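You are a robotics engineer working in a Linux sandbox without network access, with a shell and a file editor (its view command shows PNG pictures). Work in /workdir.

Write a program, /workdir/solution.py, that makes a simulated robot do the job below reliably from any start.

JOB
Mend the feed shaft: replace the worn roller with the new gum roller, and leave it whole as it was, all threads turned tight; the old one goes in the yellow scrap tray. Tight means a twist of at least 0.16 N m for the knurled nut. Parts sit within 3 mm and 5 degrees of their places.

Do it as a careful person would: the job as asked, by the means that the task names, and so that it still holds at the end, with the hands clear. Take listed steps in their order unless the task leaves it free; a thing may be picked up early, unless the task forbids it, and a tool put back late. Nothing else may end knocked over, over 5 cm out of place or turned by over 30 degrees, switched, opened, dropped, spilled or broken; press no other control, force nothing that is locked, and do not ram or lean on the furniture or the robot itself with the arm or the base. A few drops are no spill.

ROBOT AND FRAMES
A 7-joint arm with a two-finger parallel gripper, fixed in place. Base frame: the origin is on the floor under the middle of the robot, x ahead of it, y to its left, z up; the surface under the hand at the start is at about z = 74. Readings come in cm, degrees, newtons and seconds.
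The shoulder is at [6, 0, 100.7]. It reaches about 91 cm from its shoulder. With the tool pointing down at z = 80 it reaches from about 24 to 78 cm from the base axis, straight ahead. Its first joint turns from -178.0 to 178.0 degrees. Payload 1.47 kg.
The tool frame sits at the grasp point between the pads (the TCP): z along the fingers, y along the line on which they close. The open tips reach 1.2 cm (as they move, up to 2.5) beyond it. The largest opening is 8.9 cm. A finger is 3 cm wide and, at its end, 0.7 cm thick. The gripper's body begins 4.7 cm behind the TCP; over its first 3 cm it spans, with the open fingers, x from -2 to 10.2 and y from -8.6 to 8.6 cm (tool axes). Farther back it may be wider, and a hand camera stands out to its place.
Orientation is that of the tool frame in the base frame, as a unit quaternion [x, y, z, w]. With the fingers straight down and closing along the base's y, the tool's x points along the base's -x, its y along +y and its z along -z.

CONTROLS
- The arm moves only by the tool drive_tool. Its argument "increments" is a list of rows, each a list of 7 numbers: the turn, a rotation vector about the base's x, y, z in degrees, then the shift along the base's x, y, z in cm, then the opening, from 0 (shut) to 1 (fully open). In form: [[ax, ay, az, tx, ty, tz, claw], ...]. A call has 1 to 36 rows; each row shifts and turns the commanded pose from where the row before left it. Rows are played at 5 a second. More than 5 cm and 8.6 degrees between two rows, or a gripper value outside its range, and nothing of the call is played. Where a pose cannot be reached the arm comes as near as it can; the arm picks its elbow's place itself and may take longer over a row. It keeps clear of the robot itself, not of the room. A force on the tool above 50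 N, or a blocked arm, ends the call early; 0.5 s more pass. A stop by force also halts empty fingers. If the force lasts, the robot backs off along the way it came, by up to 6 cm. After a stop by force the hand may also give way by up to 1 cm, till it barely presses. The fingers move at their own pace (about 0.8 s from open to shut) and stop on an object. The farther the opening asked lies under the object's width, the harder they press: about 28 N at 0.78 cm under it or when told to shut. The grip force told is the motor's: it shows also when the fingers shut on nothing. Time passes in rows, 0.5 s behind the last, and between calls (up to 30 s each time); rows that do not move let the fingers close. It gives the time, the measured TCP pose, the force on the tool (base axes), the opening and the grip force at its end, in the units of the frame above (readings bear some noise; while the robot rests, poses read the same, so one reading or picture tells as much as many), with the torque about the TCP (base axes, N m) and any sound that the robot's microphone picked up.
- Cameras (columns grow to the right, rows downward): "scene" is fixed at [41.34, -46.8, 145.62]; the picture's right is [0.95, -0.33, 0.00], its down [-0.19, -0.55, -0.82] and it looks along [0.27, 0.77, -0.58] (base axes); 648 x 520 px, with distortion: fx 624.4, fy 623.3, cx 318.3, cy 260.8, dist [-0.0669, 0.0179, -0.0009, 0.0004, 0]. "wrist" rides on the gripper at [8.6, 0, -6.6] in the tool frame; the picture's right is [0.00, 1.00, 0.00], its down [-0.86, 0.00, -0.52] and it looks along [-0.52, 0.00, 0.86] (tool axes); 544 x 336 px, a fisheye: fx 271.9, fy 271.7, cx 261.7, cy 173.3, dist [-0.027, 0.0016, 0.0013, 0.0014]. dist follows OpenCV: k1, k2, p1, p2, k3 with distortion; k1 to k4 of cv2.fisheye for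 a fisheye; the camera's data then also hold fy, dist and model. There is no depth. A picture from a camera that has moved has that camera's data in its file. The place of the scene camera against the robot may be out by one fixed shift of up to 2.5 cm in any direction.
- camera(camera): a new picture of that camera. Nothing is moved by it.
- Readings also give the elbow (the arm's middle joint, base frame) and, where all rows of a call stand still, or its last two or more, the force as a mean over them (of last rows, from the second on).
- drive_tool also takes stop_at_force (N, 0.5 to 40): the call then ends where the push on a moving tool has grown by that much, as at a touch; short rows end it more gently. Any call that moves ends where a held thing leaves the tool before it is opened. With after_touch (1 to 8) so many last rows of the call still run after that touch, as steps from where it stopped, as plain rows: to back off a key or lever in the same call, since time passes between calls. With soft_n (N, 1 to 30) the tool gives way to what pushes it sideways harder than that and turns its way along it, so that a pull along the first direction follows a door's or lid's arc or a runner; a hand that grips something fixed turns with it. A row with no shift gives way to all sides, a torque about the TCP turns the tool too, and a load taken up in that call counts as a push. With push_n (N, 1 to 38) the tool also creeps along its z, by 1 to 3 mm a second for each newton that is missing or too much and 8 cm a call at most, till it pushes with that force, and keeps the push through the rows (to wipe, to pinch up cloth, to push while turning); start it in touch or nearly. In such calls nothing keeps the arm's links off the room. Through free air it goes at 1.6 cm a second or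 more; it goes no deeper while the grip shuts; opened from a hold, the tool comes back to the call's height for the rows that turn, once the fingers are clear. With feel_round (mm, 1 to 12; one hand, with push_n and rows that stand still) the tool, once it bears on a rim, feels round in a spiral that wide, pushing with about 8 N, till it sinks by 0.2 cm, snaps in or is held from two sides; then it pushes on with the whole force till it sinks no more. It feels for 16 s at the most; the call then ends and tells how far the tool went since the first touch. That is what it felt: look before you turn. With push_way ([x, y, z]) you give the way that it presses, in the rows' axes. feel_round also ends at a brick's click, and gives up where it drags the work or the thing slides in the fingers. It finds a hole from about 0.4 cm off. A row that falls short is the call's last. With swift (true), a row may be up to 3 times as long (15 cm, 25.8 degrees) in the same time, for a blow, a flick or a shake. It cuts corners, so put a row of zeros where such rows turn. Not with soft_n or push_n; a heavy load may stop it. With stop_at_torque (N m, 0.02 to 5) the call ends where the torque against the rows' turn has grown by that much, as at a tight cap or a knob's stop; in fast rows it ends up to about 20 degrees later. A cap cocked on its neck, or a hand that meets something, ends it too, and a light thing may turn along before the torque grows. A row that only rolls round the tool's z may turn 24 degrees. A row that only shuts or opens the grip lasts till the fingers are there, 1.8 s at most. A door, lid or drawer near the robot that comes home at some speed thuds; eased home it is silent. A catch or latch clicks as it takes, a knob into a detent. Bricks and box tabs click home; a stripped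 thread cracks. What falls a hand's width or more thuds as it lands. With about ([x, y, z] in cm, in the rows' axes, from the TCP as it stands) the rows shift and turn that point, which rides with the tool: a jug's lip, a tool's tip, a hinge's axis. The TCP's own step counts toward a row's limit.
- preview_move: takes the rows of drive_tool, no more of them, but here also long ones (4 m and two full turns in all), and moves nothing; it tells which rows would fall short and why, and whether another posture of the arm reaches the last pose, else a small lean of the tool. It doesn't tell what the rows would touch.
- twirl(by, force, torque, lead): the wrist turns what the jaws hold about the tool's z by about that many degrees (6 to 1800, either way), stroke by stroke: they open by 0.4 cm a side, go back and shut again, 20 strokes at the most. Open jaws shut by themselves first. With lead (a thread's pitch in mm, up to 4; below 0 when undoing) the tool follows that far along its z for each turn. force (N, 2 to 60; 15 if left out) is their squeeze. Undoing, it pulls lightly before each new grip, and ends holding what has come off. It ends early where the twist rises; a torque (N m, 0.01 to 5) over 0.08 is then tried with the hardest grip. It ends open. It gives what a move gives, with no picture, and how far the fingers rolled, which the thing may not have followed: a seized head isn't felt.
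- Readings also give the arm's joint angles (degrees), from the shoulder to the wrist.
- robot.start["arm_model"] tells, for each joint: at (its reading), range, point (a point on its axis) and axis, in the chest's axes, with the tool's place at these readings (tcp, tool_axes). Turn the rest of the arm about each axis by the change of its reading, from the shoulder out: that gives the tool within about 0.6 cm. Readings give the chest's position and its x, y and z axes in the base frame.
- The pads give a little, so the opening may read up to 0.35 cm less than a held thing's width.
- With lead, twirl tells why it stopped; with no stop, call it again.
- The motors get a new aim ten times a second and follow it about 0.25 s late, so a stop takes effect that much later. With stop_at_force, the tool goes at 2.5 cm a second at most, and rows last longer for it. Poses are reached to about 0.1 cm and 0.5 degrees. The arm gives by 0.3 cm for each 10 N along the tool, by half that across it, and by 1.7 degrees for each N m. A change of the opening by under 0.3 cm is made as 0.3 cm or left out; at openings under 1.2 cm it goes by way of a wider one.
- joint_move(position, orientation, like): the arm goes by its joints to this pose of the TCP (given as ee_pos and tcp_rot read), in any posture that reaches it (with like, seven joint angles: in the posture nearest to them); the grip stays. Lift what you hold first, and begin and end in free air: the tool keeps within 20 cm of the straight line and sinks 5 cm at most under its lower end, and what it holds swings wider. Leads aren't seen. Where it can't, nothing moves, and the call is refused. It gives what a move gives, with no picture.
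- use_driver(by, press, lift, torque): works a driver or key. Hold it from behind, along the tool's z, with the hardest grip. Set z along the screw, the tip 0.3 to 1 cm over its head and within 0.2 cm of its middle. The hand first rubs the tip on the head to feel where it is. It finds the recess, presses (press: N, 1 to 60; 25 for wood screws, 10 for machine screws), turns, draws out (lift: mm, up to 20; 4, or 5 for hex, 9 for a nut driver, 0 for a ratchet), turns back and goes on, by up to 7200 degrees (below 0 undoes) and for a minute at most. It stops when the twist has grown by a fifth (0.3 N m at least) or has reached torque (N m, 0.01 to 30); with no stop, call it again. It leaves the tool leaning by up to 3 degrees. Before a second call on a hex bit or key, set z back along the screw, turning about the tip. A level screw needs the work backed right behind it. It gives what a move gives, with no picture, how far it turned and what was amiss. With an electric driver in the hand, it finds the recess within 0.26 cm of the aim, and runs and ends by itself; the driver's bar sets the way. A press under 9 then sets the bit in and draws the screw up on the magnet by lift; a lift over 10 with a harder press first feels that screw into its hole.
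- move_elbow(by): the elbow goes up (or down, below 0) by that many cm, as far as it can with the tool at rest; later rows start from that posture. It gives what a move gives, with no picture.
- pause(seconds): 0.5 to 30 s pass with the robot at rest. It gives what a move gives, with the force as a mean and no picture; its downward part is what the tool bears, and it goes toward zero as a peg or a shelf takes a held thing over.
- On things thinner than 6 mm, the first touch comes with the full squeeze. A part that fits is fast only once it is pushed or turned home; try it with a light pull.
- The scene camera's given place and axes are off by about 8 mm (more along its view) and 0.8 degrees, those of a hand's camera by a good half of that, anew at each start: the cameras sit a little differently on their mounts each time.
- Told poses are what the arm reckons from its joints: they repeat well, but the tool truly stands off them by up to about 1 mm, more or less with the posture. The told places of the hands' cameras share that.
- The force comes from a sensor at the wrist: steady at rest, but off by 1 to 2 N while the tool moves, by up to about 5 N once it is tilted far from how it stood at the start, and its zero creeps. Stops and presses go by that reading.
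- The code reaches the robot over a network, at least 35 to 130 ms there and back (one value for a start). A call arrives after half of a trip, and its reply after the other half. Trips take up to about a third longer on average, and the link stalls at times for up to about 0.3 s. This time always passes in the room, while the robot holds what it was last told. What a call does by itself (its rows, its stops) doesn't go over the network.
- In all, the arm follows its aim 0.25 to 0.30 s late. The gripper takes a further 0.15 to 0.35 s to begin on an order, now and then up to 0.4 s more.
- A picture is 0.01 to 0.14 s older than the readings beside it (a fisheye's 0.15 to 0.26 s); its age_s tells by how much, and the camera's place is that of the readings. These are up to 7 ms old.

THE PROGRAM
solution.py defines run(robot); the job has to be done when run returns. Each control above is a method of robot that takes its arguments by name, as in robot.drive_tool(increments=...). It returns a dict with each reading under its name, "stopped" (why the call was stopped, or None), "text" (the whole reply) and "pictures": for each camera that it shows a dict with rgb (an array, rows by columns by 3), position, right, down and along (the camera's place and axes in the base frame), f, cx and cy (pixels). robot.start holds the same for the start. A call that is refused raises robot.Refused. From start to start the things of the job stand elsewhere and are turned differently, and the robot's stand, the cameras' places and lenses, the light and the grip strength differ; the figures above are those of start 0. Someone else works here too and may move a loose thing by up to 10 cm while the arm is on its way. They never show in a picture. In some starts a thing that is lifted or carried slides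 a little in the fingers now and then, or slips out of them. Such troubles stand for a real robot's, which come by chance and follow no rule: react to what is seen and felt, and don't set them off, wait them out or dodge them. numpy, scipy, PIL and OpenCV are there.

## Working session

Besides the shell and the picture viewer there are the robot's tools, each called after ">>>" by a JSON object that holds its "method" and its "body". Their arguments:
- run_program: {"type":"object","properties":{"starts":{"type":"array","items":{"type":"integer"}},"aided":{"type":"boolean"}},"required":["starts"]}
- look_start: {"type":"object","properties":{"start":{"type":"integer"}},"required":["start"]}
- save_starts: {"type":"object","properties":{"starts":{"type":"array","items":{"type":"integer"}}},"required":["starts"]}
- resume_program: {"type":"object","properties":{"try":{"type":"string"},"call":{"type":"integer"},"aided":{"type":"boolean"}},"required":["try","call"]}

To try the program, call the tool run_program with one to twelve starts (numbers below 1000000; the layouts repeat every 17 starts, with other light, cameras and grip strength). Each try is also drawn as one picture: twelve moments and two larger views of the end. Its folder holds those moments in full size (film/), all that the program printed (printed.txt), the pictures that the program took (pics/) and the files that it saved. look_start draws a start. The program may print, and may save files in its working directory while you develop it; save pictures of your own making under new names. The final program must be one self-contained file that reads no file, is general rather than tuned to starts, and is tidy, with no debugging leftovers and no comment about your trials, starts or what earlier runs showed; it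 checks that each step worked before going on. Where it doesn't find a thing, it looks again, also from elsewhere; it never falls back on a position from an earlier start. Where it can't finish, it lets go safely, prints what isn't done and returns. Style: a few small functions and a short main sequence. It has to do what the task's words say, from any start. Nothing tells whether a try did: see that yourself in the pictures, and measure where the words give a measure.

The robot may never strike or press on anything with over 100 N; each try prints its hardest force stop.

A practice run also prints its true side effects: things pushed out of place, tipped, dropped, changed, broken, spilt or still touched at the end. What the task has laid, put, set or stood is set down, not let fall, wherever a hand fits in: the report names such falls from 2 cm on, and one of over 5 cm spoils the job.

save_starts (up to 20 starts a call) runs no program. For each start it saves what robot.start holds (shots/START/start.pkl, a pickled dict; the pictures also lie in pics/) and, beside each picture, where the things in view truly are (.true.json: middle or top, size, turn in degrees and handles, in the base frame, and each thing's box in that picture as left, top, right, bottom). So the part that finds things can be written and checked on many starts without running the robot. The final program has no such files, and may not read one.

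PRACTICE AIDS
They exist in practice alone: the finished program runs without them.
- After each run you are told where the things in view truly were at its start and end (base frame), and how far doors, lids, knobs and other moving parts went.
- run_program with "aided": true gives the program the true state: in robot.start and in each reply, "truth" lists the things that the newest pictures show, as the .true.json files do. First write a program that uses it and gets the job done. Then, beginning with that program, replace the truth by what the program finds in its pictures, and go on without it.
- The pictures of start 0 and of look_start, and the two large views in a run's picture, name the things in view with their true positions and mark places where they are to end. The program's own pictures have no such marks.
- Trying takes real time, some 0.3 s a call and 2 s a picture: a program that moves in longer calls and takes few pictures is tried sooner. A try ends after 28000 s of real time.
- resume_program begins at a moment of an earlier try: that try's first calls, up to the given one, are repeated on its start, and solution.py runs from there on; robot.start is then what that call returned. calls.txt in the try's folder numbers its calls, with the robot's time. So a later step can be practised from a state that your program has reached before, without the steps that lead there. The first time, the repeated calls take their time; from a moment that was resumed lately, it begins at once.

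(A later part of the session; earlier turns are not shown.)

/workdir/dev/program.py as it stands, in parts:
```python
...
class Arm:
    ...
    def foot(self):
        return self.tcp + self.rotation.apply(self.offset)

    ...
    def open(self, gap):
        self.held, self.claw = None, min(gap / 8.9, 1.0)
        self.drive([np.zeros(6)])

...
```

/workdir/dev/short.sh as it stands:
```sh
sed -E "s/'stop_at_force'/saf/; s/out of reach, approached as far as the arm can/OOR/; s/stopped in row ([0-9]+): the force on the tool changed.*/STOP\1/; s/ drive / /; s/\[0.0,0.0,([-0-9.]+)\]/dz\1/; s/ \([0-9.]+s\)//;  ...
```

View /workdir/pics/m1.png

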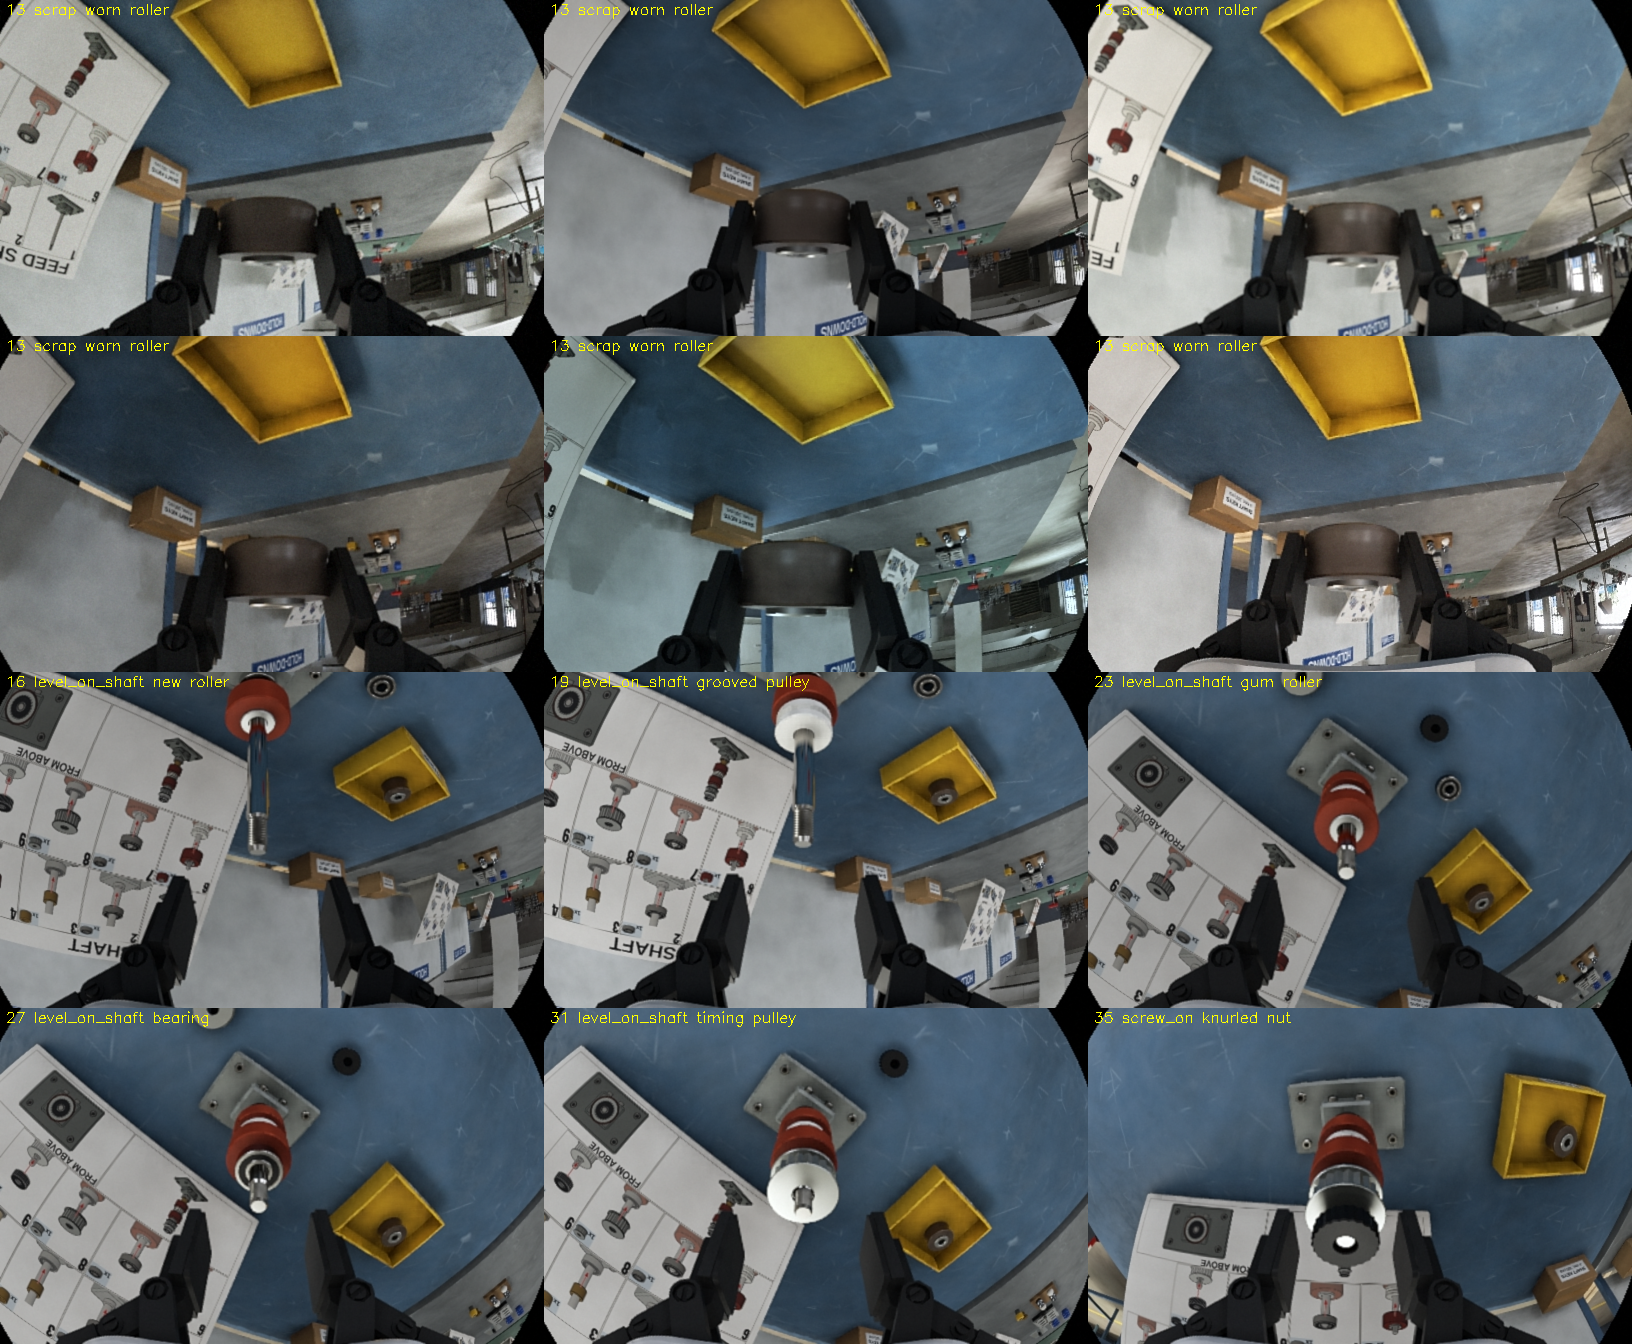

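```bash
cd /workdir; cat > dev/stats.py <<'E'
import re, sys, glob, numpy as np
for f in sorted(glob.glob(f'/workdir/runs/{sys.argv[1]}_start*/log.txt'), key=lambda f:int(re.search(r'start(\d+)',f)[1])):
    T=open(f).read()
    m=re.search(r'calibrate  -> \[(.*?)\]',T)
    if not m: print(f,'no calibration'); continue
    S=np.array(eval(m[1])); az=np.arctan2(S[1],S[0]-6)+np.radians(45); A=np.array([[np.cos(az),np.sin(az)],[-np.sin(az),np.cos(az)]])
    out=[]
    for blk in T.split('\n> bring ')[1:]:
        head=blk.split('\n')[0]
        if not head.endswith('_on'): continue
        L=blk.split('\n'); foot=lambda l: np.array(eval(re.search(r'foot(\[.*?\])',l)[1]))
        i0=[i for i,l in enumerate(L) if 'find_bore' in l]
        if not i0: continue
        tips=[foot(l) for l in L[i0[0]:] if re.search(r"'stop_at_force': [58]\}",l)]
        soft=[l for l in L if 'soft_n' in l]
        last=foot(soft[-1]) if soft else (tips[-1] if tips else S)
        e=A@(last-S)[:2]
        out.append(f"{head[:3]} {'/'.join('%.1f'%(t[2]-92.9) for t in tips)} s{len(soft)} e{e[0]:+.2f},{e[1]:+.2f}")
    sc=[float(x) for x in re.findall(r'spot_part .* 12 -> \(.*\],([-0-9.]+)\)',T)]
    lv=[float(x) for x in re.findall(r'find_level .*92.9\] .* -> \(.*,([-0-9.]+)\)',T)]
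    q=np.array([eval(x) for x in re.findall(r' q(\[.*?\])',T)])
    print(re.search(r'start\d+',f)[0],' | '.join(out),f'spot>={min(sc or [0])} lvl>={min(lv or [0])} q3max {abs(q[:,2]).max()} OOR {T.count("out of reach")}', set(re.findall(r'!! \w+ (.*)',T)) or '')
E
python3 dev/stats.py 011; awk '/bring knurled nut park/{p=1} /bring timing/{p=0} p' runs/011_start12/log.txt | grep -v "^>>\|spot_part" | sh dev/short.sh 250 | head -40;  grep twirl runs/011_start{3,8,9,14}/log.txt | grep -v "by': -" | sed -E "s/\{'by.*5\}//; s/runs.011_//; s/.log.txt//" | cut -c1-200
```

```text
start1 new  s0 e+0.00,+0.00 spot>=0.47 lvl>=0.15 q3max 41 OOR 26 {"Trouble('the arm cannot reach a pose')"}
start3 new -1.1 s4 e-0.08,+0.11 | gro -1.0 s2 e-0.10,+0.01 | gum -0.1/-0.9 s3 e-0.12,+0.08 | bea -1.1 s1 e-0.11,+0.13 | tim -1.0 s1 e-0.01,+0.07 | knu 0.1/-0.5 s0 e-0.13,+0.12 spot>=0.47 lvl>=0.28 q3max 45 OOR 0 
start8 new -1.1 s5 e+0.02,+0.08 | gro -1.0 s1 e+0.06,+0.06 | gum -1.0 s3 e-0.04,+0.05 | bea -1.1 s1 e-0.01,+0.09 | tim -1.0 s1 e-0.00,+0.06 | knu 0.0/-0.0/0.1/-0.6 s0 e-0.06,+0.13 spot>=0.47 lvl>=0.31 q3max 27 OOR 0 
start9 new -1.0 s3 e+0.04,+0.05 | gro -1.1 s1 e+0.04,+0.01 | gum -1.0 s1 e+0.00,+0.00 | bea -1.0 s1 e+0.01,+0.12 | tim -1.1 s1 e+0.10,+0.07 | knu -0.7 s0 e-0.00,+0.05 spot>=0.46 lvl>=0.27 q3max 49 OOR 0 
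start12 new -1.0 s3 e-0.10,-0.07 | gro -1.0 s2 e-0.14,+0.01 | gum -1.1 s1 e-0.05,+0.01 | bea -1.1 s1 e+0.02,-0.10 | tim -1.1 s1 e-0.03,-0.04 | knu -0.6 s0 e-0.06,-0.09 spot>=0.47 lvl>=0.22 q3max 34 OOR 0 
start14 new -0.2/-0.9 s3 e-0.09,+0.08 | gro -0.2/-1.0 s2 e-0.17,+0.12 | gum -1.0 s3 e-0.02,+0.04 | bea -1.1 s1 e-0.06,+0.05 | tim -1.0 s2 e-0.01,+0.10 | knu -0.1/-0.7 s0 e-0.08,+0.08 spot>=0.44 lvl>=0.3 q3max 44 OOR 0 
> bring knurled nut park
#18 t24.5 2r [0.07,-0.63,0.34]  foot[60.74,39.55,94.56] lean0.0,0.2 F[0.4,0.2,-0.1] w8.88 q[49,50,-30,46,23,88,127]
#19 t26.4 1r dz0.0  foot[60.71,39.58,94.52] lean0.0,0.2 F[0.23,0.02,-0.17] w4.81 q[49,50,-30,46,23,88,127]
#20 t27.4 2r [0.04,-0.05,0.0]  foot[60.81,39.52,94.55] lean0.1,-0.3 F[0.3,-0.5,-0.2] w4.81 q[48,51,-30,44,23,89,127]
#21 t29.4 7r dz-3.25 {saf: 6} foot[60.75,39.55,91.37] lean0.1,-0.3 F[0.2,-0.1,0.2] w4.81 q[50,50,-30,52,23,83,126]
#22 t30.4 2r [-0.01,-0.04,-0.07]  foot[60.77,39.53,91.26] lean0.0,0.2 F[0.4,0.0,-0.1] w4.81 q[51,49,-30,54,23,82,126]
#23 t32.2 2r dz0.0  foot[60.81,39.52,91.28] lean0.0,0.2 F[0.99,0.1,-0.05] w3.15 q[51,49,-30,54,23,82,126]
#24 t101.7 twirl  {'by': -1800,'force': 25,'torque': 0.6,'lead': -1.5} foot[60.78,39.63,91.84] lean0.3,-0.3 F[0.43,0.08,-0.22] w4.77 q[22,50,29,51,-22,84,-156]  {'fingers rolled': -1020.0, 'strokes': 6}
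#25 t164.4 twirl  {'by': -1800,'force': 25,'torque': 0.6,'lead': -1.5} foot[60.74,39.62,92.22] lean-0.5,-0.1 F[-0.07,-0.21,-0.19] w4.77 q[22,50,30,50,-23,85,-155]  {'fingers rolled': -720.0, 'strokes': 5}
#26 t210.7 twirl  {'by': -1800,'force': 25,'torque': 0.6,'lead': -1.5} foot[60.76,39.7,93.03] lean0.1,0.2 F[0.7,-0.4,-0.5] w3.15 q[22,50,30,50,-23,85,-156] it has come off its thread and is still held {'fingers rolled': -540.0, 'strokes': 4}
#27 t212.1 4r dz1.57 {saf: 15} foot[60.81,39.5,94.61] lean0.1,0.4 F[0.1,0.1,-0.3] w3.15 q[23,51,30,45,-23,88,-156]
  = choose_grip new roller -> ((35,0.30,1.00),45)
  = free_spot knurled nut (0,0,0.20) -> [51.75, 35.02, 74.0]
#28 t220.0 36r [-7.18,-3.53,-0.01]  foot[53.78,36.07,94.56] lean-0.3,-0.0 F[0.5,-0.3,-0.4] w3.15 q[40,25,-3,83,2,72,69]
#29 t222.8 11r [-1.99,-0.98,-0.0]  foot[51.69,34.89,94.59] lean-0.0,-0.2 F[0.5,-0.3,-0.6] w3.15 q[47,21,-12,90,4,70,132]
#30 t224.2 4r [0.06,0.12,-9.59]  foot[51.73,34.97,84.94] lean-0.0,-0.2 F[0.2,0.0,-0.4] w3.15 q[47,26,-11,98,5,56,132]
#31 camera pic8 [([51.6, 35.0, 85.4], 1)]
#32 t225.5 3r [0.02,0.04,-5.94]  foot[51.77,35.09,78.98] lean-0.1,-0.1 F[0.2,-0.4,-0.6] w3.15 q[46,31,-10,101,7,48,131]
#33 t230.3 24r dz-5.98 {saf: 3} foot[51.79,35.09,74.29] lean-0.1,-0.1 F[0.3,-0.1,0.1] w3.15 q[46,36,-9,102,8,43,130] STOP21
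#34 t231.5 1r dz0.0  foot[51.79,35.09,74.28] lean-0.1,-0.1 F[0.41,-0.05,-0.33] w4.16 q[46,36,-9,102,8,43,130]
#35 t232.7 2r dz7.72  foot[51.81,35.1,82.08] lean-0.1,-0.1 F[0.4,-0.3,-0.1] w4.16 q[47,28,-11,100,6,52,132]
start3:#256 t674.0 twirl   foot[43.15,-50.21,92.1] lean-0.0,-0.1 F[1.11,-0.71,-0.67] w4.76 q[-24,40,-45,75,28,76,160]  {'fingers rolled': 940.0, 'strokes': 6}
start3:#258 t741.0 twirl   foot[43.12,-50.2,91.79] lean0.0,-0.0 F[1.09,-0.28,-1.04] w4.76 q[-23,40,-45,76,28,76,160]  {'fingers rolled': 900.0, 'strokes': 6}
start3:#260 t779.9 twirl   foot[43.11,-50.19,91.66] lean0.0,-0.1 F[1.08,-0.32,-0.91] w4.76 q[-34,35,-28,77,16,72,69] the twist at the wrist rose to the torque asked for {'fingers rolled': 308.0, 'stro
start8:#260 t667.5 twirl   foot[71.04,0.07,91.82] lean-0.1,0.2 F[0.59,0.07,-0.27] w4.72 q[16,40,-26,67,17,76,157]  {'fingers rolled': 930.0, 'strokes': 6}
start8:#262 t732.8 twirl   foot[71.08,0.08,91.4] lean-0.7,0.0 F[0.68,0.23,-0.42] w4.72 q[17,41,-27,67,17,76,158]  {'fingers rolled': 900.0, 'strokes': 6}
start8:#264 t770.4 twirl   foot[70.99,-0.04,91.28] lean0.2,-1.0 F[0.73,0.4,-0.26] w4.67 q[7,39,-11,67,6,74,71] the twist at the wrist rose to the torque asked for {'fingers rolled': 310.0, 'strokes': 
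start9:#244 t649.2 twirl   foot[43.09,-43.17,91.84] lean-0.2,-0.2 F[-0.19,0.63,-0.49] w4.76 q[-10,28,-48,94,21,69,172]  {'fingers rolled': 950.0, 'strokes': 6}
start9:#246 t713.9 twirl   foot[43.09,-43.13,91.51] lean0.6,-0.4 F[-0.29,0.46,-0.54] w4.76 q[-10,28,-49,94,23,69,170]  {'fingers rolled': 900.0, 'strokes': 6}
start9:#248 t751.5 twirl   foot[43.03,-43.14,91.43] lean0.2,0.7 F[-0.18,0.57,-0.64] w4.76 q[-24,23,-31,94,14,66,69] the twist at the wrist rose to the torque asked for {'fingers rolled': 310.0, 'strok
start14:#269 t680.5 twirl   foot[61.06,5.04,91.9] lean0.3,0.3 F[0.08,-0.13,-0.05] w4.76 q[17,17,-13,100,5,64,152]  {'fingers rolled': 920.0, 'strokes': 6}
start14:#271 t747.4 twirl   foot[61.07,5.03,91.64] lean0.1,0.5 F[-0.15,-0.09,-0.07] w4.76 q[18,17,-14,100,5,63,152]  {'fingers rolled': 900.0, 'strokes': 6}
start14:#273 t784.8 twirl   foot[61.01,5.09,91.55] lean-0.4,0.8 F[-0.08,-0.2,-0.24] w4.68 q[10,17,-5,100,3,63,72] the twist at the wrist rose to the torque asked for {'fingers rolled': 311.0, 'strokes
```

```bash
cd /workdir && cat -n dev/program.py | sed -n 1,420p
```

```text
     1	"""Mend the feed shaft: strip it, scrap the worn roller, rebuild it with the new one, tighten the nut.
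     2	
     3	Lengths are in cm and angles in degrees. A hand pose is given by three things: the place of the
     4	"foot" (the middle of the underside of the part that is held or about to be held), the "swing"
     5	of the hand about the vertical, counted from the outward direction, and the "tilt" of the fingers.
     6	"""
     7	from collections import namedtuple
     8	from dataclasses import dataclass
     9	
    10	import cv2
    11	import numpy as np
    12	from scipy.optimize import least_squares
    13	from scipy.spatial.transform import Rotation
    14	
    15	TABLE = 74.0
    16	TIP = TABLE + 18.9          # top of the shaft
    17	TRAVEL = TIP + 1.7          # height at which the foot crosses the bench
    18	SHOULDER = np.array([6.0, 0.0, 100.7])
    19	UP = np.array([0.0, 0.0, 1.0])
    20	SWING = 45                  # usual swing: it keeps the last joint away from its ends
    21	NUT_TORQUE = 0.25
    22	PITCH_MM = 1.5
    23	THREAD_START = TIP - 0.7    # underside of the nut when it rests on the first thread
    24	
    25	# The part's axis crosses the fingertips at tool x = inset, at `rise` over its underside.
    26	# Parts low on the shaft need tilted fingers, so that the shaft passes behind the palm.
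    27	Grip = namedtuple('Grip', 'tilt inset rise')
    28	TIP_RINGS = [(0.43, 0), (1.56, -0.2)]
    29	ROLLER_RINGS = [(0.62, 0), (1.2, 0), (2.3, -0.2)]
    30	
    31	
    32	class Trouble(Exception):
    33	    """A step did not work."""
    34	
    35	
    36	@dataclass(eq=False)
    37	class Part:
    38	    name: str
    39	    width: float
    40	    height: float
    41	    seat: float             # its underside when it sits on the shaft
    42	    grip: Grip
    43	    rings: list             # circles seen on its top face: (radius, height against the top)
    44	    red: bool = False
    45	    foot: np.ndarray = None     # where it was last seen or put
    46	    on_shaft: bool = True
    47	
    48	
    49	def make_parts():
    50	    """The parts on the shaft from the nut down to the worn roller, and the new roller."""
    51	    top_down, roller_tilted = Grip(0, 0, 0.2), Grip(35, 0.3, 1.0)
    52	    return [
    53	        Part('knurled nut', 3.2, 1.4, TABLE + 17.3, top_down, [(0.54, 0), (1.56, 0)]),
    54	        Part('timing pulley', 4.2, 2.0, TABLE + 15.2, top_down, [(0.62, 0), (2.1, 0)]),
    55	        Part('bearing', 3.2, 1.1, TABLE + 14.1, top_down, [(0.62, 0), (0.92, 0), (1.34, 0), (1.6, 0)]),
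    56	        Part('gum roller', 4.6, 2.8, TABLE + 11.3, Grip(0, 0, 1.0), ROLLER_RINGS, red=True),
    57	        Part('grooved pulley', 3.7, 1.8, TABLE + 9.5, Grip(35, 1.0, 0.5), [(0.62, 0), (1.85, 0)]),
    58	        Part('worn roller', 4.6, 2.8, TABLE + 6.7, roller_tilted, ROLLER_RINGS),
    59	        Part('new roller', 4.6, 2.8, TABLE + 6.7, roller_tilted, ROLLER_RINGS, red=True, on_shaft=False),
    60	    ]
    61	
    62	
    63	# ---------------------------------------------------------------- geometry
    64	
    65	def at(point, z):
    66	    return np.array([point[0], point[1], z], float)
    67	
    68	
    69	def apart(a, b):
    70	    """Horizontal distance between points."""
    71	    return np.linalg.norm(np.asarray(a)[..., :2] - np.asarray(b)[..., :2], axis=-1)
    72	
    73	
    74	def heading(point):
    75	    return np.degrees(np.arctan2(point[1] - SHOULDER[1], point[0] - SHOULDER[0]))
    76	
    77	
    78	def beside(point, inward, left):
    79	    """The point shifted toward the robot and to its left."""
    80	    return point + Rotation.from_euler('z', heading(point), degrees=True).apply([-inward, left, 0])
    81	
    82	
    83	def hand_rotation(azimuth, tilt):
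    84	    return Rotation.from_euler('ZY', [azimuth, 180 - tilt], degrees=True)
    85	
    86	
    87	def foot_offset(part, grip):
    88	    """The foot of a gripped part in the tool frame."""
    89	    fingertip = np.sqrt(5.5 ** 2 - (part.width / 2 - 0.9) ** 2) - 3.0
    90	    return [grip.inset, 0, fingertip] + hand_rotation(0, grip.tilt).inv().apply(-grip.rise * UP)
    91	
    92	
    93	def hand_pose(foot, swing, tilt, offset):
    94	    rotation = hand_rotation(heading(foot) + swing, tilt)
    95	    return foot - rotation.apply(offset), rotation
    96	
    97	
    98	def reachable(tcp, rotation):
    99	    x, y, z = rotation.inv().apply(tcp - SHOULDER)
   100	    return 25 < np.hypot(np.hypot(x, y) - 7.6, z - 24.7) < 64.2
   101	
   102	
   103	def grid(centre, half, step):
   104	    ticks = np.arange(-round(half / step), round(half / step) + 1) * step
   105	    x, y = np.meshgrid(ticks, ticks, indexing='ij')
   106	    return np.dstack([x, y, 0 * x]) + centre
   107	
   108	
   109	def best_place(places, scores):
   110	    return places.reshape(-1, 3)[scores.argmax()], float(scores.max())
   111	
   112	
   113	# ---------------------------------------------------------------- pictures
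   114	
   115	def project(pic, points):
   116	    """Pixel columns and rows of points given in the base frame."""
   117	    axes = np.c_[pic['right'], pic['down'], pic['along']]
   118	    x, y, z = np.moveaxis((points - pic['position']) @ axes, -1, 0)
   119	    k = pic['dist']
   120	    if pic['model'] == 'fisheye':
   121	        r = np.hypot(x, y) + 1e-9
   122	        angle = np.arctan2(r, z)
   123	        u, v = np.array([x, y]) / r * angle * np.polyval([*k[3::-1], 1], angle ** 2)
   124	    else:
   125	        x, y = np.clip(np.array([x, y]) / np.maximum(z, 1e-3), -1, 1)
   126	        u, v = np.array([x, y]) * np.polyval([k[4], k[1], k[0], 1], x * x + y * y)
   127	    return np.array([pic['f'] * u + pic['cx'], pic['fy'] * v + pic['cy']])
   128	
   129	
   130	def corrected(pic, error):
   131	    """The picture with its camera shifted by error[:3] and turned by error[3:], in its own axes."""
   132	    axes = np.c_[pic['right'], pic['down'], pic['along']]
   133	    right, down, along = (axes @ Rotation.from_rotvec(error[3:], degrees=True).as_matrix()).T
   134	    return dict(pic, position=pic['position'] + axes @ error[:3], right=right, down=down, along=along)
   135	
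   136	
   137	def colours(pic, points):
   138	    """The colours seen at a 2-D array of points; near black outside the picture."""
   139	    rgb = cv2.remap(np.float32(pic['rgb']), *np.float32(project(pic, points)), cv2.INTER_CUBIC)
   140	    return np.maximum(rgb, 0) + 8
   141	
   142	
   143	def is_red(rgb):
   144	    return rgb[..., 0] > 1.6 * rgb[..., 1:].max(axis=-1)
   145	
   146	
   147	def is_yellow(rgb):
   148	    r, g, b = np.moveaxis(rgb, -1, 0)
   149	    return (g > 1.75 * b) & (r > 0.85 * g) & (r < 1.6 * g)
   150	
   151	
   152	def blueness(rgb):
   153	    return np.log(rgb[..., 2] / rgb[..., 0])
   154	
   155	
   156	def ring_scores(pic, rings, centre, span, step):
   157	    """For a level grid of places: how well the picture's edges follow the rings laid round each."""
   158	    places, total = grid(centre, span, step), 0
   159	    for radius, height in rings:
   160	        offsets = grid([0, 0, 0], radius + 0.3, step) @ [1, 1j, 0]
   161	        band = np.exp(-0.5 * ((abs(offsets) - radius) / max(step, 0.06)) ** 2)
   162	        radial = band / band.sum() * np.exp(2j * np.angle(offsets))
   163	        margin = len(radial) // 2
   164	        view = colours(pic, grid(centre + height * UP, (len(places) // 2 + margin) * step, step))
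   165	        view = cv2.GaussianBlur(np.sqrt(view), (0, 0), max(0.05 / step, 0.7))
   166	        gx, gy = np.gradient(view, step, axis=(0, 1))
   167	        edges = ((gx + 1j * gy) ** 2).sum(axis=2)
   168	        near = np.ones((2 * round(0.12 / step) + 1,) * 2)
   169	        edges /= cv2.dilate(np.float32(abs(edges)), near) + 30
   170	        for half in (np.real, np.imag):
   171	            score = cv2.filter2D(np.float32(half(edges)), -1, np.float32(half(radial)))
   172	            total = total + score[margin:-margin, margin:-margin] / len(rings)
   173	    return places, total
   174	
   175	
   176	def refine(pic, rings, centre):
   177	    """The exact middle of rings whose place is roughly known."""
   178	    return best_place(*ring_scores(pic, rings, centre, 0.2, 0.025))[0]
   179	
   180	
   181	def find_tip(pic, centre, span):
   182	    """Place and score of the shaft's tip: a light dot in the even, dark face of the nut."""
   183	    places = grid(at(centre, TIP), span + 1.5, 0.05)
   184	    light = np.log(colours(pic, places).mean(axis=2))
   185	    radius = apart(grid([0, 0, 0], 1.3, 0.05), [0, 0])
   186	    dot, face = np.exp(-0.5 * (radius / 0.25) ** 2), abs(radius - 0.95) < 0.3
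   187	
   188	    def mean(image, weights):
   189	        return cv2.filter2D(image, -1, np.float32(weights / weights.sum()))
   190	
   191	    level = mean(light, face)
   192	    spread = np.sqrt(np.maximum(mean(light ** 2, face) - level ** 2, 0))
   193	    scores = np.minimum(mean(light, dot) - level, 0.5) - 1.5 * spread
   194	    return best_place(places, np.where(apart(places, centre) < span, scores, -1))
   195	
   196	
   197	def find_level(pic, part, axis, low, high):
   198	    """Height and score of the part's underside, for a part known to lie on a vertical axis."""
   199	    levels = np.arange(low, high, 0.1)
   200	    scores = [ring_scores(pic, part.rings, at(axis, z + part.height), 0.05, 0.05)[1].max() for z in levels]
   201	    return levels[np.argmax(scores)], max(scores)
   202	
   203	
   204	def find_stack(pic):
   205	    """Place and score of the best match to the full shaft: dark nut, red roller, brown roller."""
   206	    places = grid([55, 0, TABLE], 70, 0.5)
   207	    toward = (pic['position'] - places) * [1, 1, 0]
   208	    toward /= np.linalg.norm(toward, axis=2, keepdims=True) + 1e-9
   209	
   210	    def side(radius, height, across):
   211	        return np.array([colours(pic, places + np.sqrt(max(radius ** 2 - s * s, 0)) * toward
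   212	                                 + s * np.cross(toward, UP) + height * UP) for s in across])
   213	
   214	    red = np.mean([is_red(side(2.3, h, (-1.6, 0, 1.6))) for h in (12.2, 13.2)], axis=(0, 1))
   215	    narrow = np.mean(~is_red(side(0, 12.7, (-3.2, 3.2))), axis=0)
   216	    dark = np.mean(side(1.6, 18, (-0.8, 0, 0.8)).max(axis=-1) < 0.6 * np.median(pic['rgb']), axis=0)
   217	    worn = side(2.3, 7.8, (-0.8, 0.8))
   218	    brown = np.mean(~is_red(worn) & (blueness(worn) < 0), axis=0)
   219	    return best_place(places, cv2.blur(red * narrow * (1 + dark) * (1 + brown) / 4, (3, 3)))
   220	
   221	
   222	def find_tray(pic, centre, span):
   223	    """Middle of the yellow tray's floor, or None if the tray is not wholly in view."""
   224	    places = grid(at(centre, TABLE + 1.7), span, 0.25)
   225	    yellow = cv2.morphologyEx(np.uint8(is_yellow(colours(pic, places))), cv2.MORPH_OPEN, np.ones((3, 3)))
   226	    outlines = cv2.findContours(yellow, cv2.RETR_EXTERNAL, cv2.CHAIN_APPROX_SIMPLE)[0]
   227	    for outline in sorted(outlines, key=cv2.contourArea, reverse=True)[:1]:
   228	        hull = cv2.moments(cv2.convexHull(outline))
   229	        if 135 < hull['m00'] * 0.25 ** 2 < 280:
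   230	            return at(places[round(hull['m01'] / hull['m00']), round(hull['m10'] / hull['m00'])], TABLE + 0.4)
   231	    return None
   232	
   233	
   234	def bare_table(pics, places):
   235	    """Which places of a 0.5 cm grid show the bench's own colour in any of the pictures."""
   236	    views = [cv2.medianBlur(np.uint8(np.minimum(colours(pic, places), 255)), 3) for pic in pics]
   237	    blue = np.max([blueness(np.float32(view)) for view in views], axis=0)
   238	    bare = np.uint8(blue > np.percentile(blue, 80) - 0.25)
   239	    return cv2.medianBlur(bare, 5)
   240	
   241	
   242	# ---------------------------------------------------------------- the arm
   243	
   244	class Arm:
   245	    """Moves the foot point, keeps the latest readings and watches the part in the fingers."""
   246	
   247	    def __init__(self, robot):
   248	        self.robot = robot
   249	        self.state = robot.start
   250	        self.offset = np.zeros(3)
   251	        self.claw = 1.0
   252	        self.held = None
   253	        self.camera_error = np.zeros(6)
   254	
   255	    @property
   256	    def tcp(self):
   257	        return np.array(self.state['ee_pos'], float)
   258	
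   259	    @property
   260	    def rotation(self):
   261	        return Rotation.from_quat(self.state['tcp_rot'])
   262	
   263	    @property
   264	    def foot(self):
   265	        return self.tcp + self.rotation.apply(self.offset)
   266	
   267	    @property
   268	    def gap(self):
   269	        return self.state['gripper_width']
   270	
   271	    def angles(self):
   272	        """Azimuth and tilt of the hand; the last joint tells which full turn the azimuth is in."""
   273	        x_axis, y_axis, z_axis = self.rotation.as_matrix().T
   274	        rough = heading(self.tcp) + 180 - self.state['joint angles'][6]
   275	        azimuth = np.degrees(np.arctan2(-y_axis[0], y_axis[1]))
   276	        return rough + (azimuth - rough + 180) % 360 - 180, np.degrees(np.arctan2(-x_axis[2], -z_axis[2]))
   277	
   278	    def look(self):
   279	        return corrected(self.robot.camera(camera='wrist')['pictures']['wrist'], self.camera_error)
   280	
   281	    def drive(self, rows, **options):
   282	        """Play rows of turn and shift. Returns whether a stop ended them."""
   283	        for first in range(0, len(rows), 36):
   284	            increments = [[*map(float, row), self.claw] for row in rows[first:first + 36]]
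   285	            self.state = self.robot.drive_tool(increments=increments, **options)
   286	            if self.held and abs(self.gap - self.held.width) > 0.5:
   287	                raise Trouble(f'the {self.held.name} is not properly in the fingers')
   288	            if self.state['stopped']:
   289	                return True
   290	        return False
   291	
   292	    def move(self, foot, swing, tilt, within=0.4):
   293	        """Go straight to a pose through free air, and correct until it is reached."""
   294	        tcp, rotation = hand_pose(foot, swing, tilt, self.offset)
   295	        for attempt in range(4):
   296	            start, end = np.array(self.angles()), np.array([heading(foot) + swing, tilt])
   297	            count = 1 + int(max(np.linalg.norm(tcp - self.tcp) / 4.5, np.linalg.norm(end - start) / 6.5))
   298	            turns = [self.rotation] + [hand_rotation(*a) for a in np.linspace(start, end, count + 1)[1:]]
   299	            rows = [[*(b * a.inv()).as_rotvec(degrees=True), *(tcp - self.tcp) / count]
   300	                    for a, b in zip(turns, turns[1:])]
   301	            if self.drive(rows + [np.zeros(6)]):
   302	                raise Trouble('a move was stopped')
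   303	            miss = np.linalg.norm(self.foot - foot)
   304	            if apart(self.foot, foot) < within and miss < 0.4:
   305	                return
   306	            if miss > 1:
   307	                self.state = self.robot.move_elbow(by=30)
   308	        if miss > 0.5:
   309	            raise Trouble('the arm cannot reach a pose')
   310	
   311	    def shift_to(self, z, step=4.5, **options):
   312	        """Take the foot straight up or down. Returns whether a stop ended the move."""
   313	        rise = z - self.foot[2]
   314	        count = 1 + int(abs(rise) / step)
   315	        return self.drive([[0, 0, 0, 0, 0, rise / count]] * count, **options)
   316	
   317	    def travel(self, foot, swing, tilt, offset=None):
   318	        """Go to a pose up, over and down, so as to clear the shaft."""
   319	        short = apart(self.foot, foot) < 3 and offset is None
   320	        if not short and self.foot[2] < TRAVEL - 0.3:
   321	            self.shift_to(TRAVEL)
   322	        if offset is not None:
   323	            self.offset = offset
   324	        if not short and foot[2] < TRAVEL:
   325	            self.move(at(foot, TRAVEL), swing, tilt)
   326	        self.move(foot, swing, tilt)
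   327	
   328	    def open(self, gap):
   329	        self.held, self.claw = None, min(gap / 8.9, 1.0)
   330	        self.drive([np.zeros(6)])
   331	
   332	    def close(self, part):
   333	        """Grip the part where it stands and note how it sits in the hand."""
   334	        self.claw = 0.0
   335	        self.drive([np.zeros(6)] * 2)
   336	        if abs(self.gap - part.width) > 0.3:
   337	            raise Trouble(f'the fingers missed the {part.name}')
   338	        self.held, self.offset = part, self.rotation.inv().apply(part.foot - self.tcp)
   339	
   340	    def twirl(self, by, torque):
   341	        """Turn the nut along its thread. Returns why the turning stopped, if it did."""
   342	        self.state = self.robot.twirl(by=by, force=25, torque=torque, lead=float(np.sign(by)) * PITCH_MM)
   343	        self.held, self.claw = None, min(self.gap / 8.9, 1.0)
   344	        return self.state['stopped'] or ''
   345	
   346	
   347	# ---------------------------------------------------------------- the bench
   348	
   349	class Bench:
   350	    """Where things are, and which places and hand poses are free."""
   351	
   352	    def __init__(self, parts, shaft, pics):
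   353	        self.parts, self.shaft = parts, shaft
   354	        self.tray = None
   355	        self.places = grid(at(shaft, TABLE), 50, 0.5)
   356	        self.bare = bare_table(pics, self.places)
   357	        self.blocked = []
   358	
   359	    def mark_loose(self, foot, radius):
   360	        """Loose things are kept track of one by one, so take them out of the map of fixed ones."""
   361	        self.bare[apart(self.places, foot) < radius] = 1
   362	
   363	    def columns(self, without=None):
   364	        """Obstacles as upright columns (x, y, top, radius). Unknown things count as steep mounds."""
   365	        depth = cv2.distanceTransform(1 - self.bare, cv2.DIST_L2, 3)[::3, ::3] * 0.5
   366	        fixed = np.dstack([self.places[::3, ::3, :2], TABLE + 2 * depth, 0 * depth + 0.7])
   367	        loose = [[*p.foot[:2], TABLE + 3, p.width / 2] for p in self.parts
   368	                 if p is not without and p.foot is not None and not p.on_shaft]
   369	        loose += [[*place[:2], TABLE + 3, 2.5] for place in self.blocked]
   370	        known = [[*self.shaft[:2], TIP, 2.4], [*self.tray[:2], TABLE + 3.3, 8.5]]
   371	        return np.vstack([fixed[(depth > 0) & (depth < 14)], *known, *loose])
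   372	
   373	    @staticmethod
   374	    def hand_balls(part, grip, foot, swing):
   375	        """The hand about a part as balls (x, y, z, radius): tips, knuckles, body and camera."""
   376	        jaw = part.width / 2 + 0.8
   377	        balls = np.array([[0, s * y, z, r] for s in (-1, 1) for y, z, r in
   378	                          ((jaw, 1, 1.4), (jaw + 1.2, -2, 1.8), (jaw + 2, -6, 2.4))]
   379	                         + [[0, 0, -9.5, 5.6], [0, 0, -16, 5.2], [8.6, 0, -7.6, 2.2], [5.5, 0, -10, 1.5]])
   380	        tcp, rotation = hand_pose(foot, swing, grip.tilt, foot_offset(part, grip))
   381	        return np.c_[tcp + rotation.apply(balls[:, :3]), balls[:, 3]]
   382	
   383	    def clearance(self, part, grip, foot, swing, columns):
   384	        """Least gap between the hand and the obstacles; very negative for a pose out of reach."""
   385	        poses = [hand_pose(at(foot, z), swing, grip.tilt, foot_offset(part, grip)) for z in (TABLE, TRAVEL)]
   386	        if not all(reachable(*pose) for pose in poses):
   387	            return -99
   388	        balls = self.hand_balls(part, grip, foot, swing)[:, None]
   389	        above = np.maximum(balls[..., 2] - columns[:, 2], 0)
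   390	        return np.min(np.hypot(apart(balls, columns), above) - balls[..., 3] - columns[:, 3])
   391	
   392	    def choose_grip(self, part):
   393	        """Grip and swing for a loose part: its own grip if there is room, else the roomiest other one."""
   394	        columns, options = self.columns(without=part), []
   395	        others = [Grip(tilt, 0.2, min(part.grip.rise, 0.3 + tilt / 40)) for tilt in (0, 12, 24)]
   396	        for grip in [part.grip, *others]:
   397	            for swing in range(25, 340, 10):
   398	                room = min(self.clearance(part, grip, part.foot, swing, columns), 1.5)
   399	                options.append((room + (grip is part.grip) - abs(swing - SWING) / 1000, grip, swing))
   400	        return max(options, key=lambda option: option[0])[1:]
   401	
   402	    def free_spot(self, part, grip):
   403	        """The nearest bare place for a part that leaves room to fetch the new roller."""
   404	        columns, new = self.columns(without=part), self.parts[-1]
   405	        taken = columns
   406	        if part is not new and not new.on_shaft:
   407	            new_grip, swing = self.choose_grip(new)
   408	            balls = self.hand_balls(new, new_grip, new.foot, swing)
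   409	            taken = np.vstack([columns, balls[balls[:, 2] - balls[:, 3] < TABLE + 5]])
   410	        spots = grid(at(self.shaft, TABLE), 36, 1.5).reshape(-1, 3)
   411	        for spot in sorted(spots, key=lambda s: apart(s, beside(self.shaft, 8, -4))):
   412	            if (np.min(apart(taken, spot) - taken[:, 3]) > 5.5
   413	                    and self.clearance(part, grip, spot, SWING, columns) > 1.5):
   414	                return spot
   415	        raise Trouble('there is no free place on the bench')
   416	
   417	
   418	# ---------------------------------------------------------------- finding things
   419	
   420	LOOKOUTS = [(10, 11), (10, -11), (10, -32), (10, 32), (22, 0)]
```

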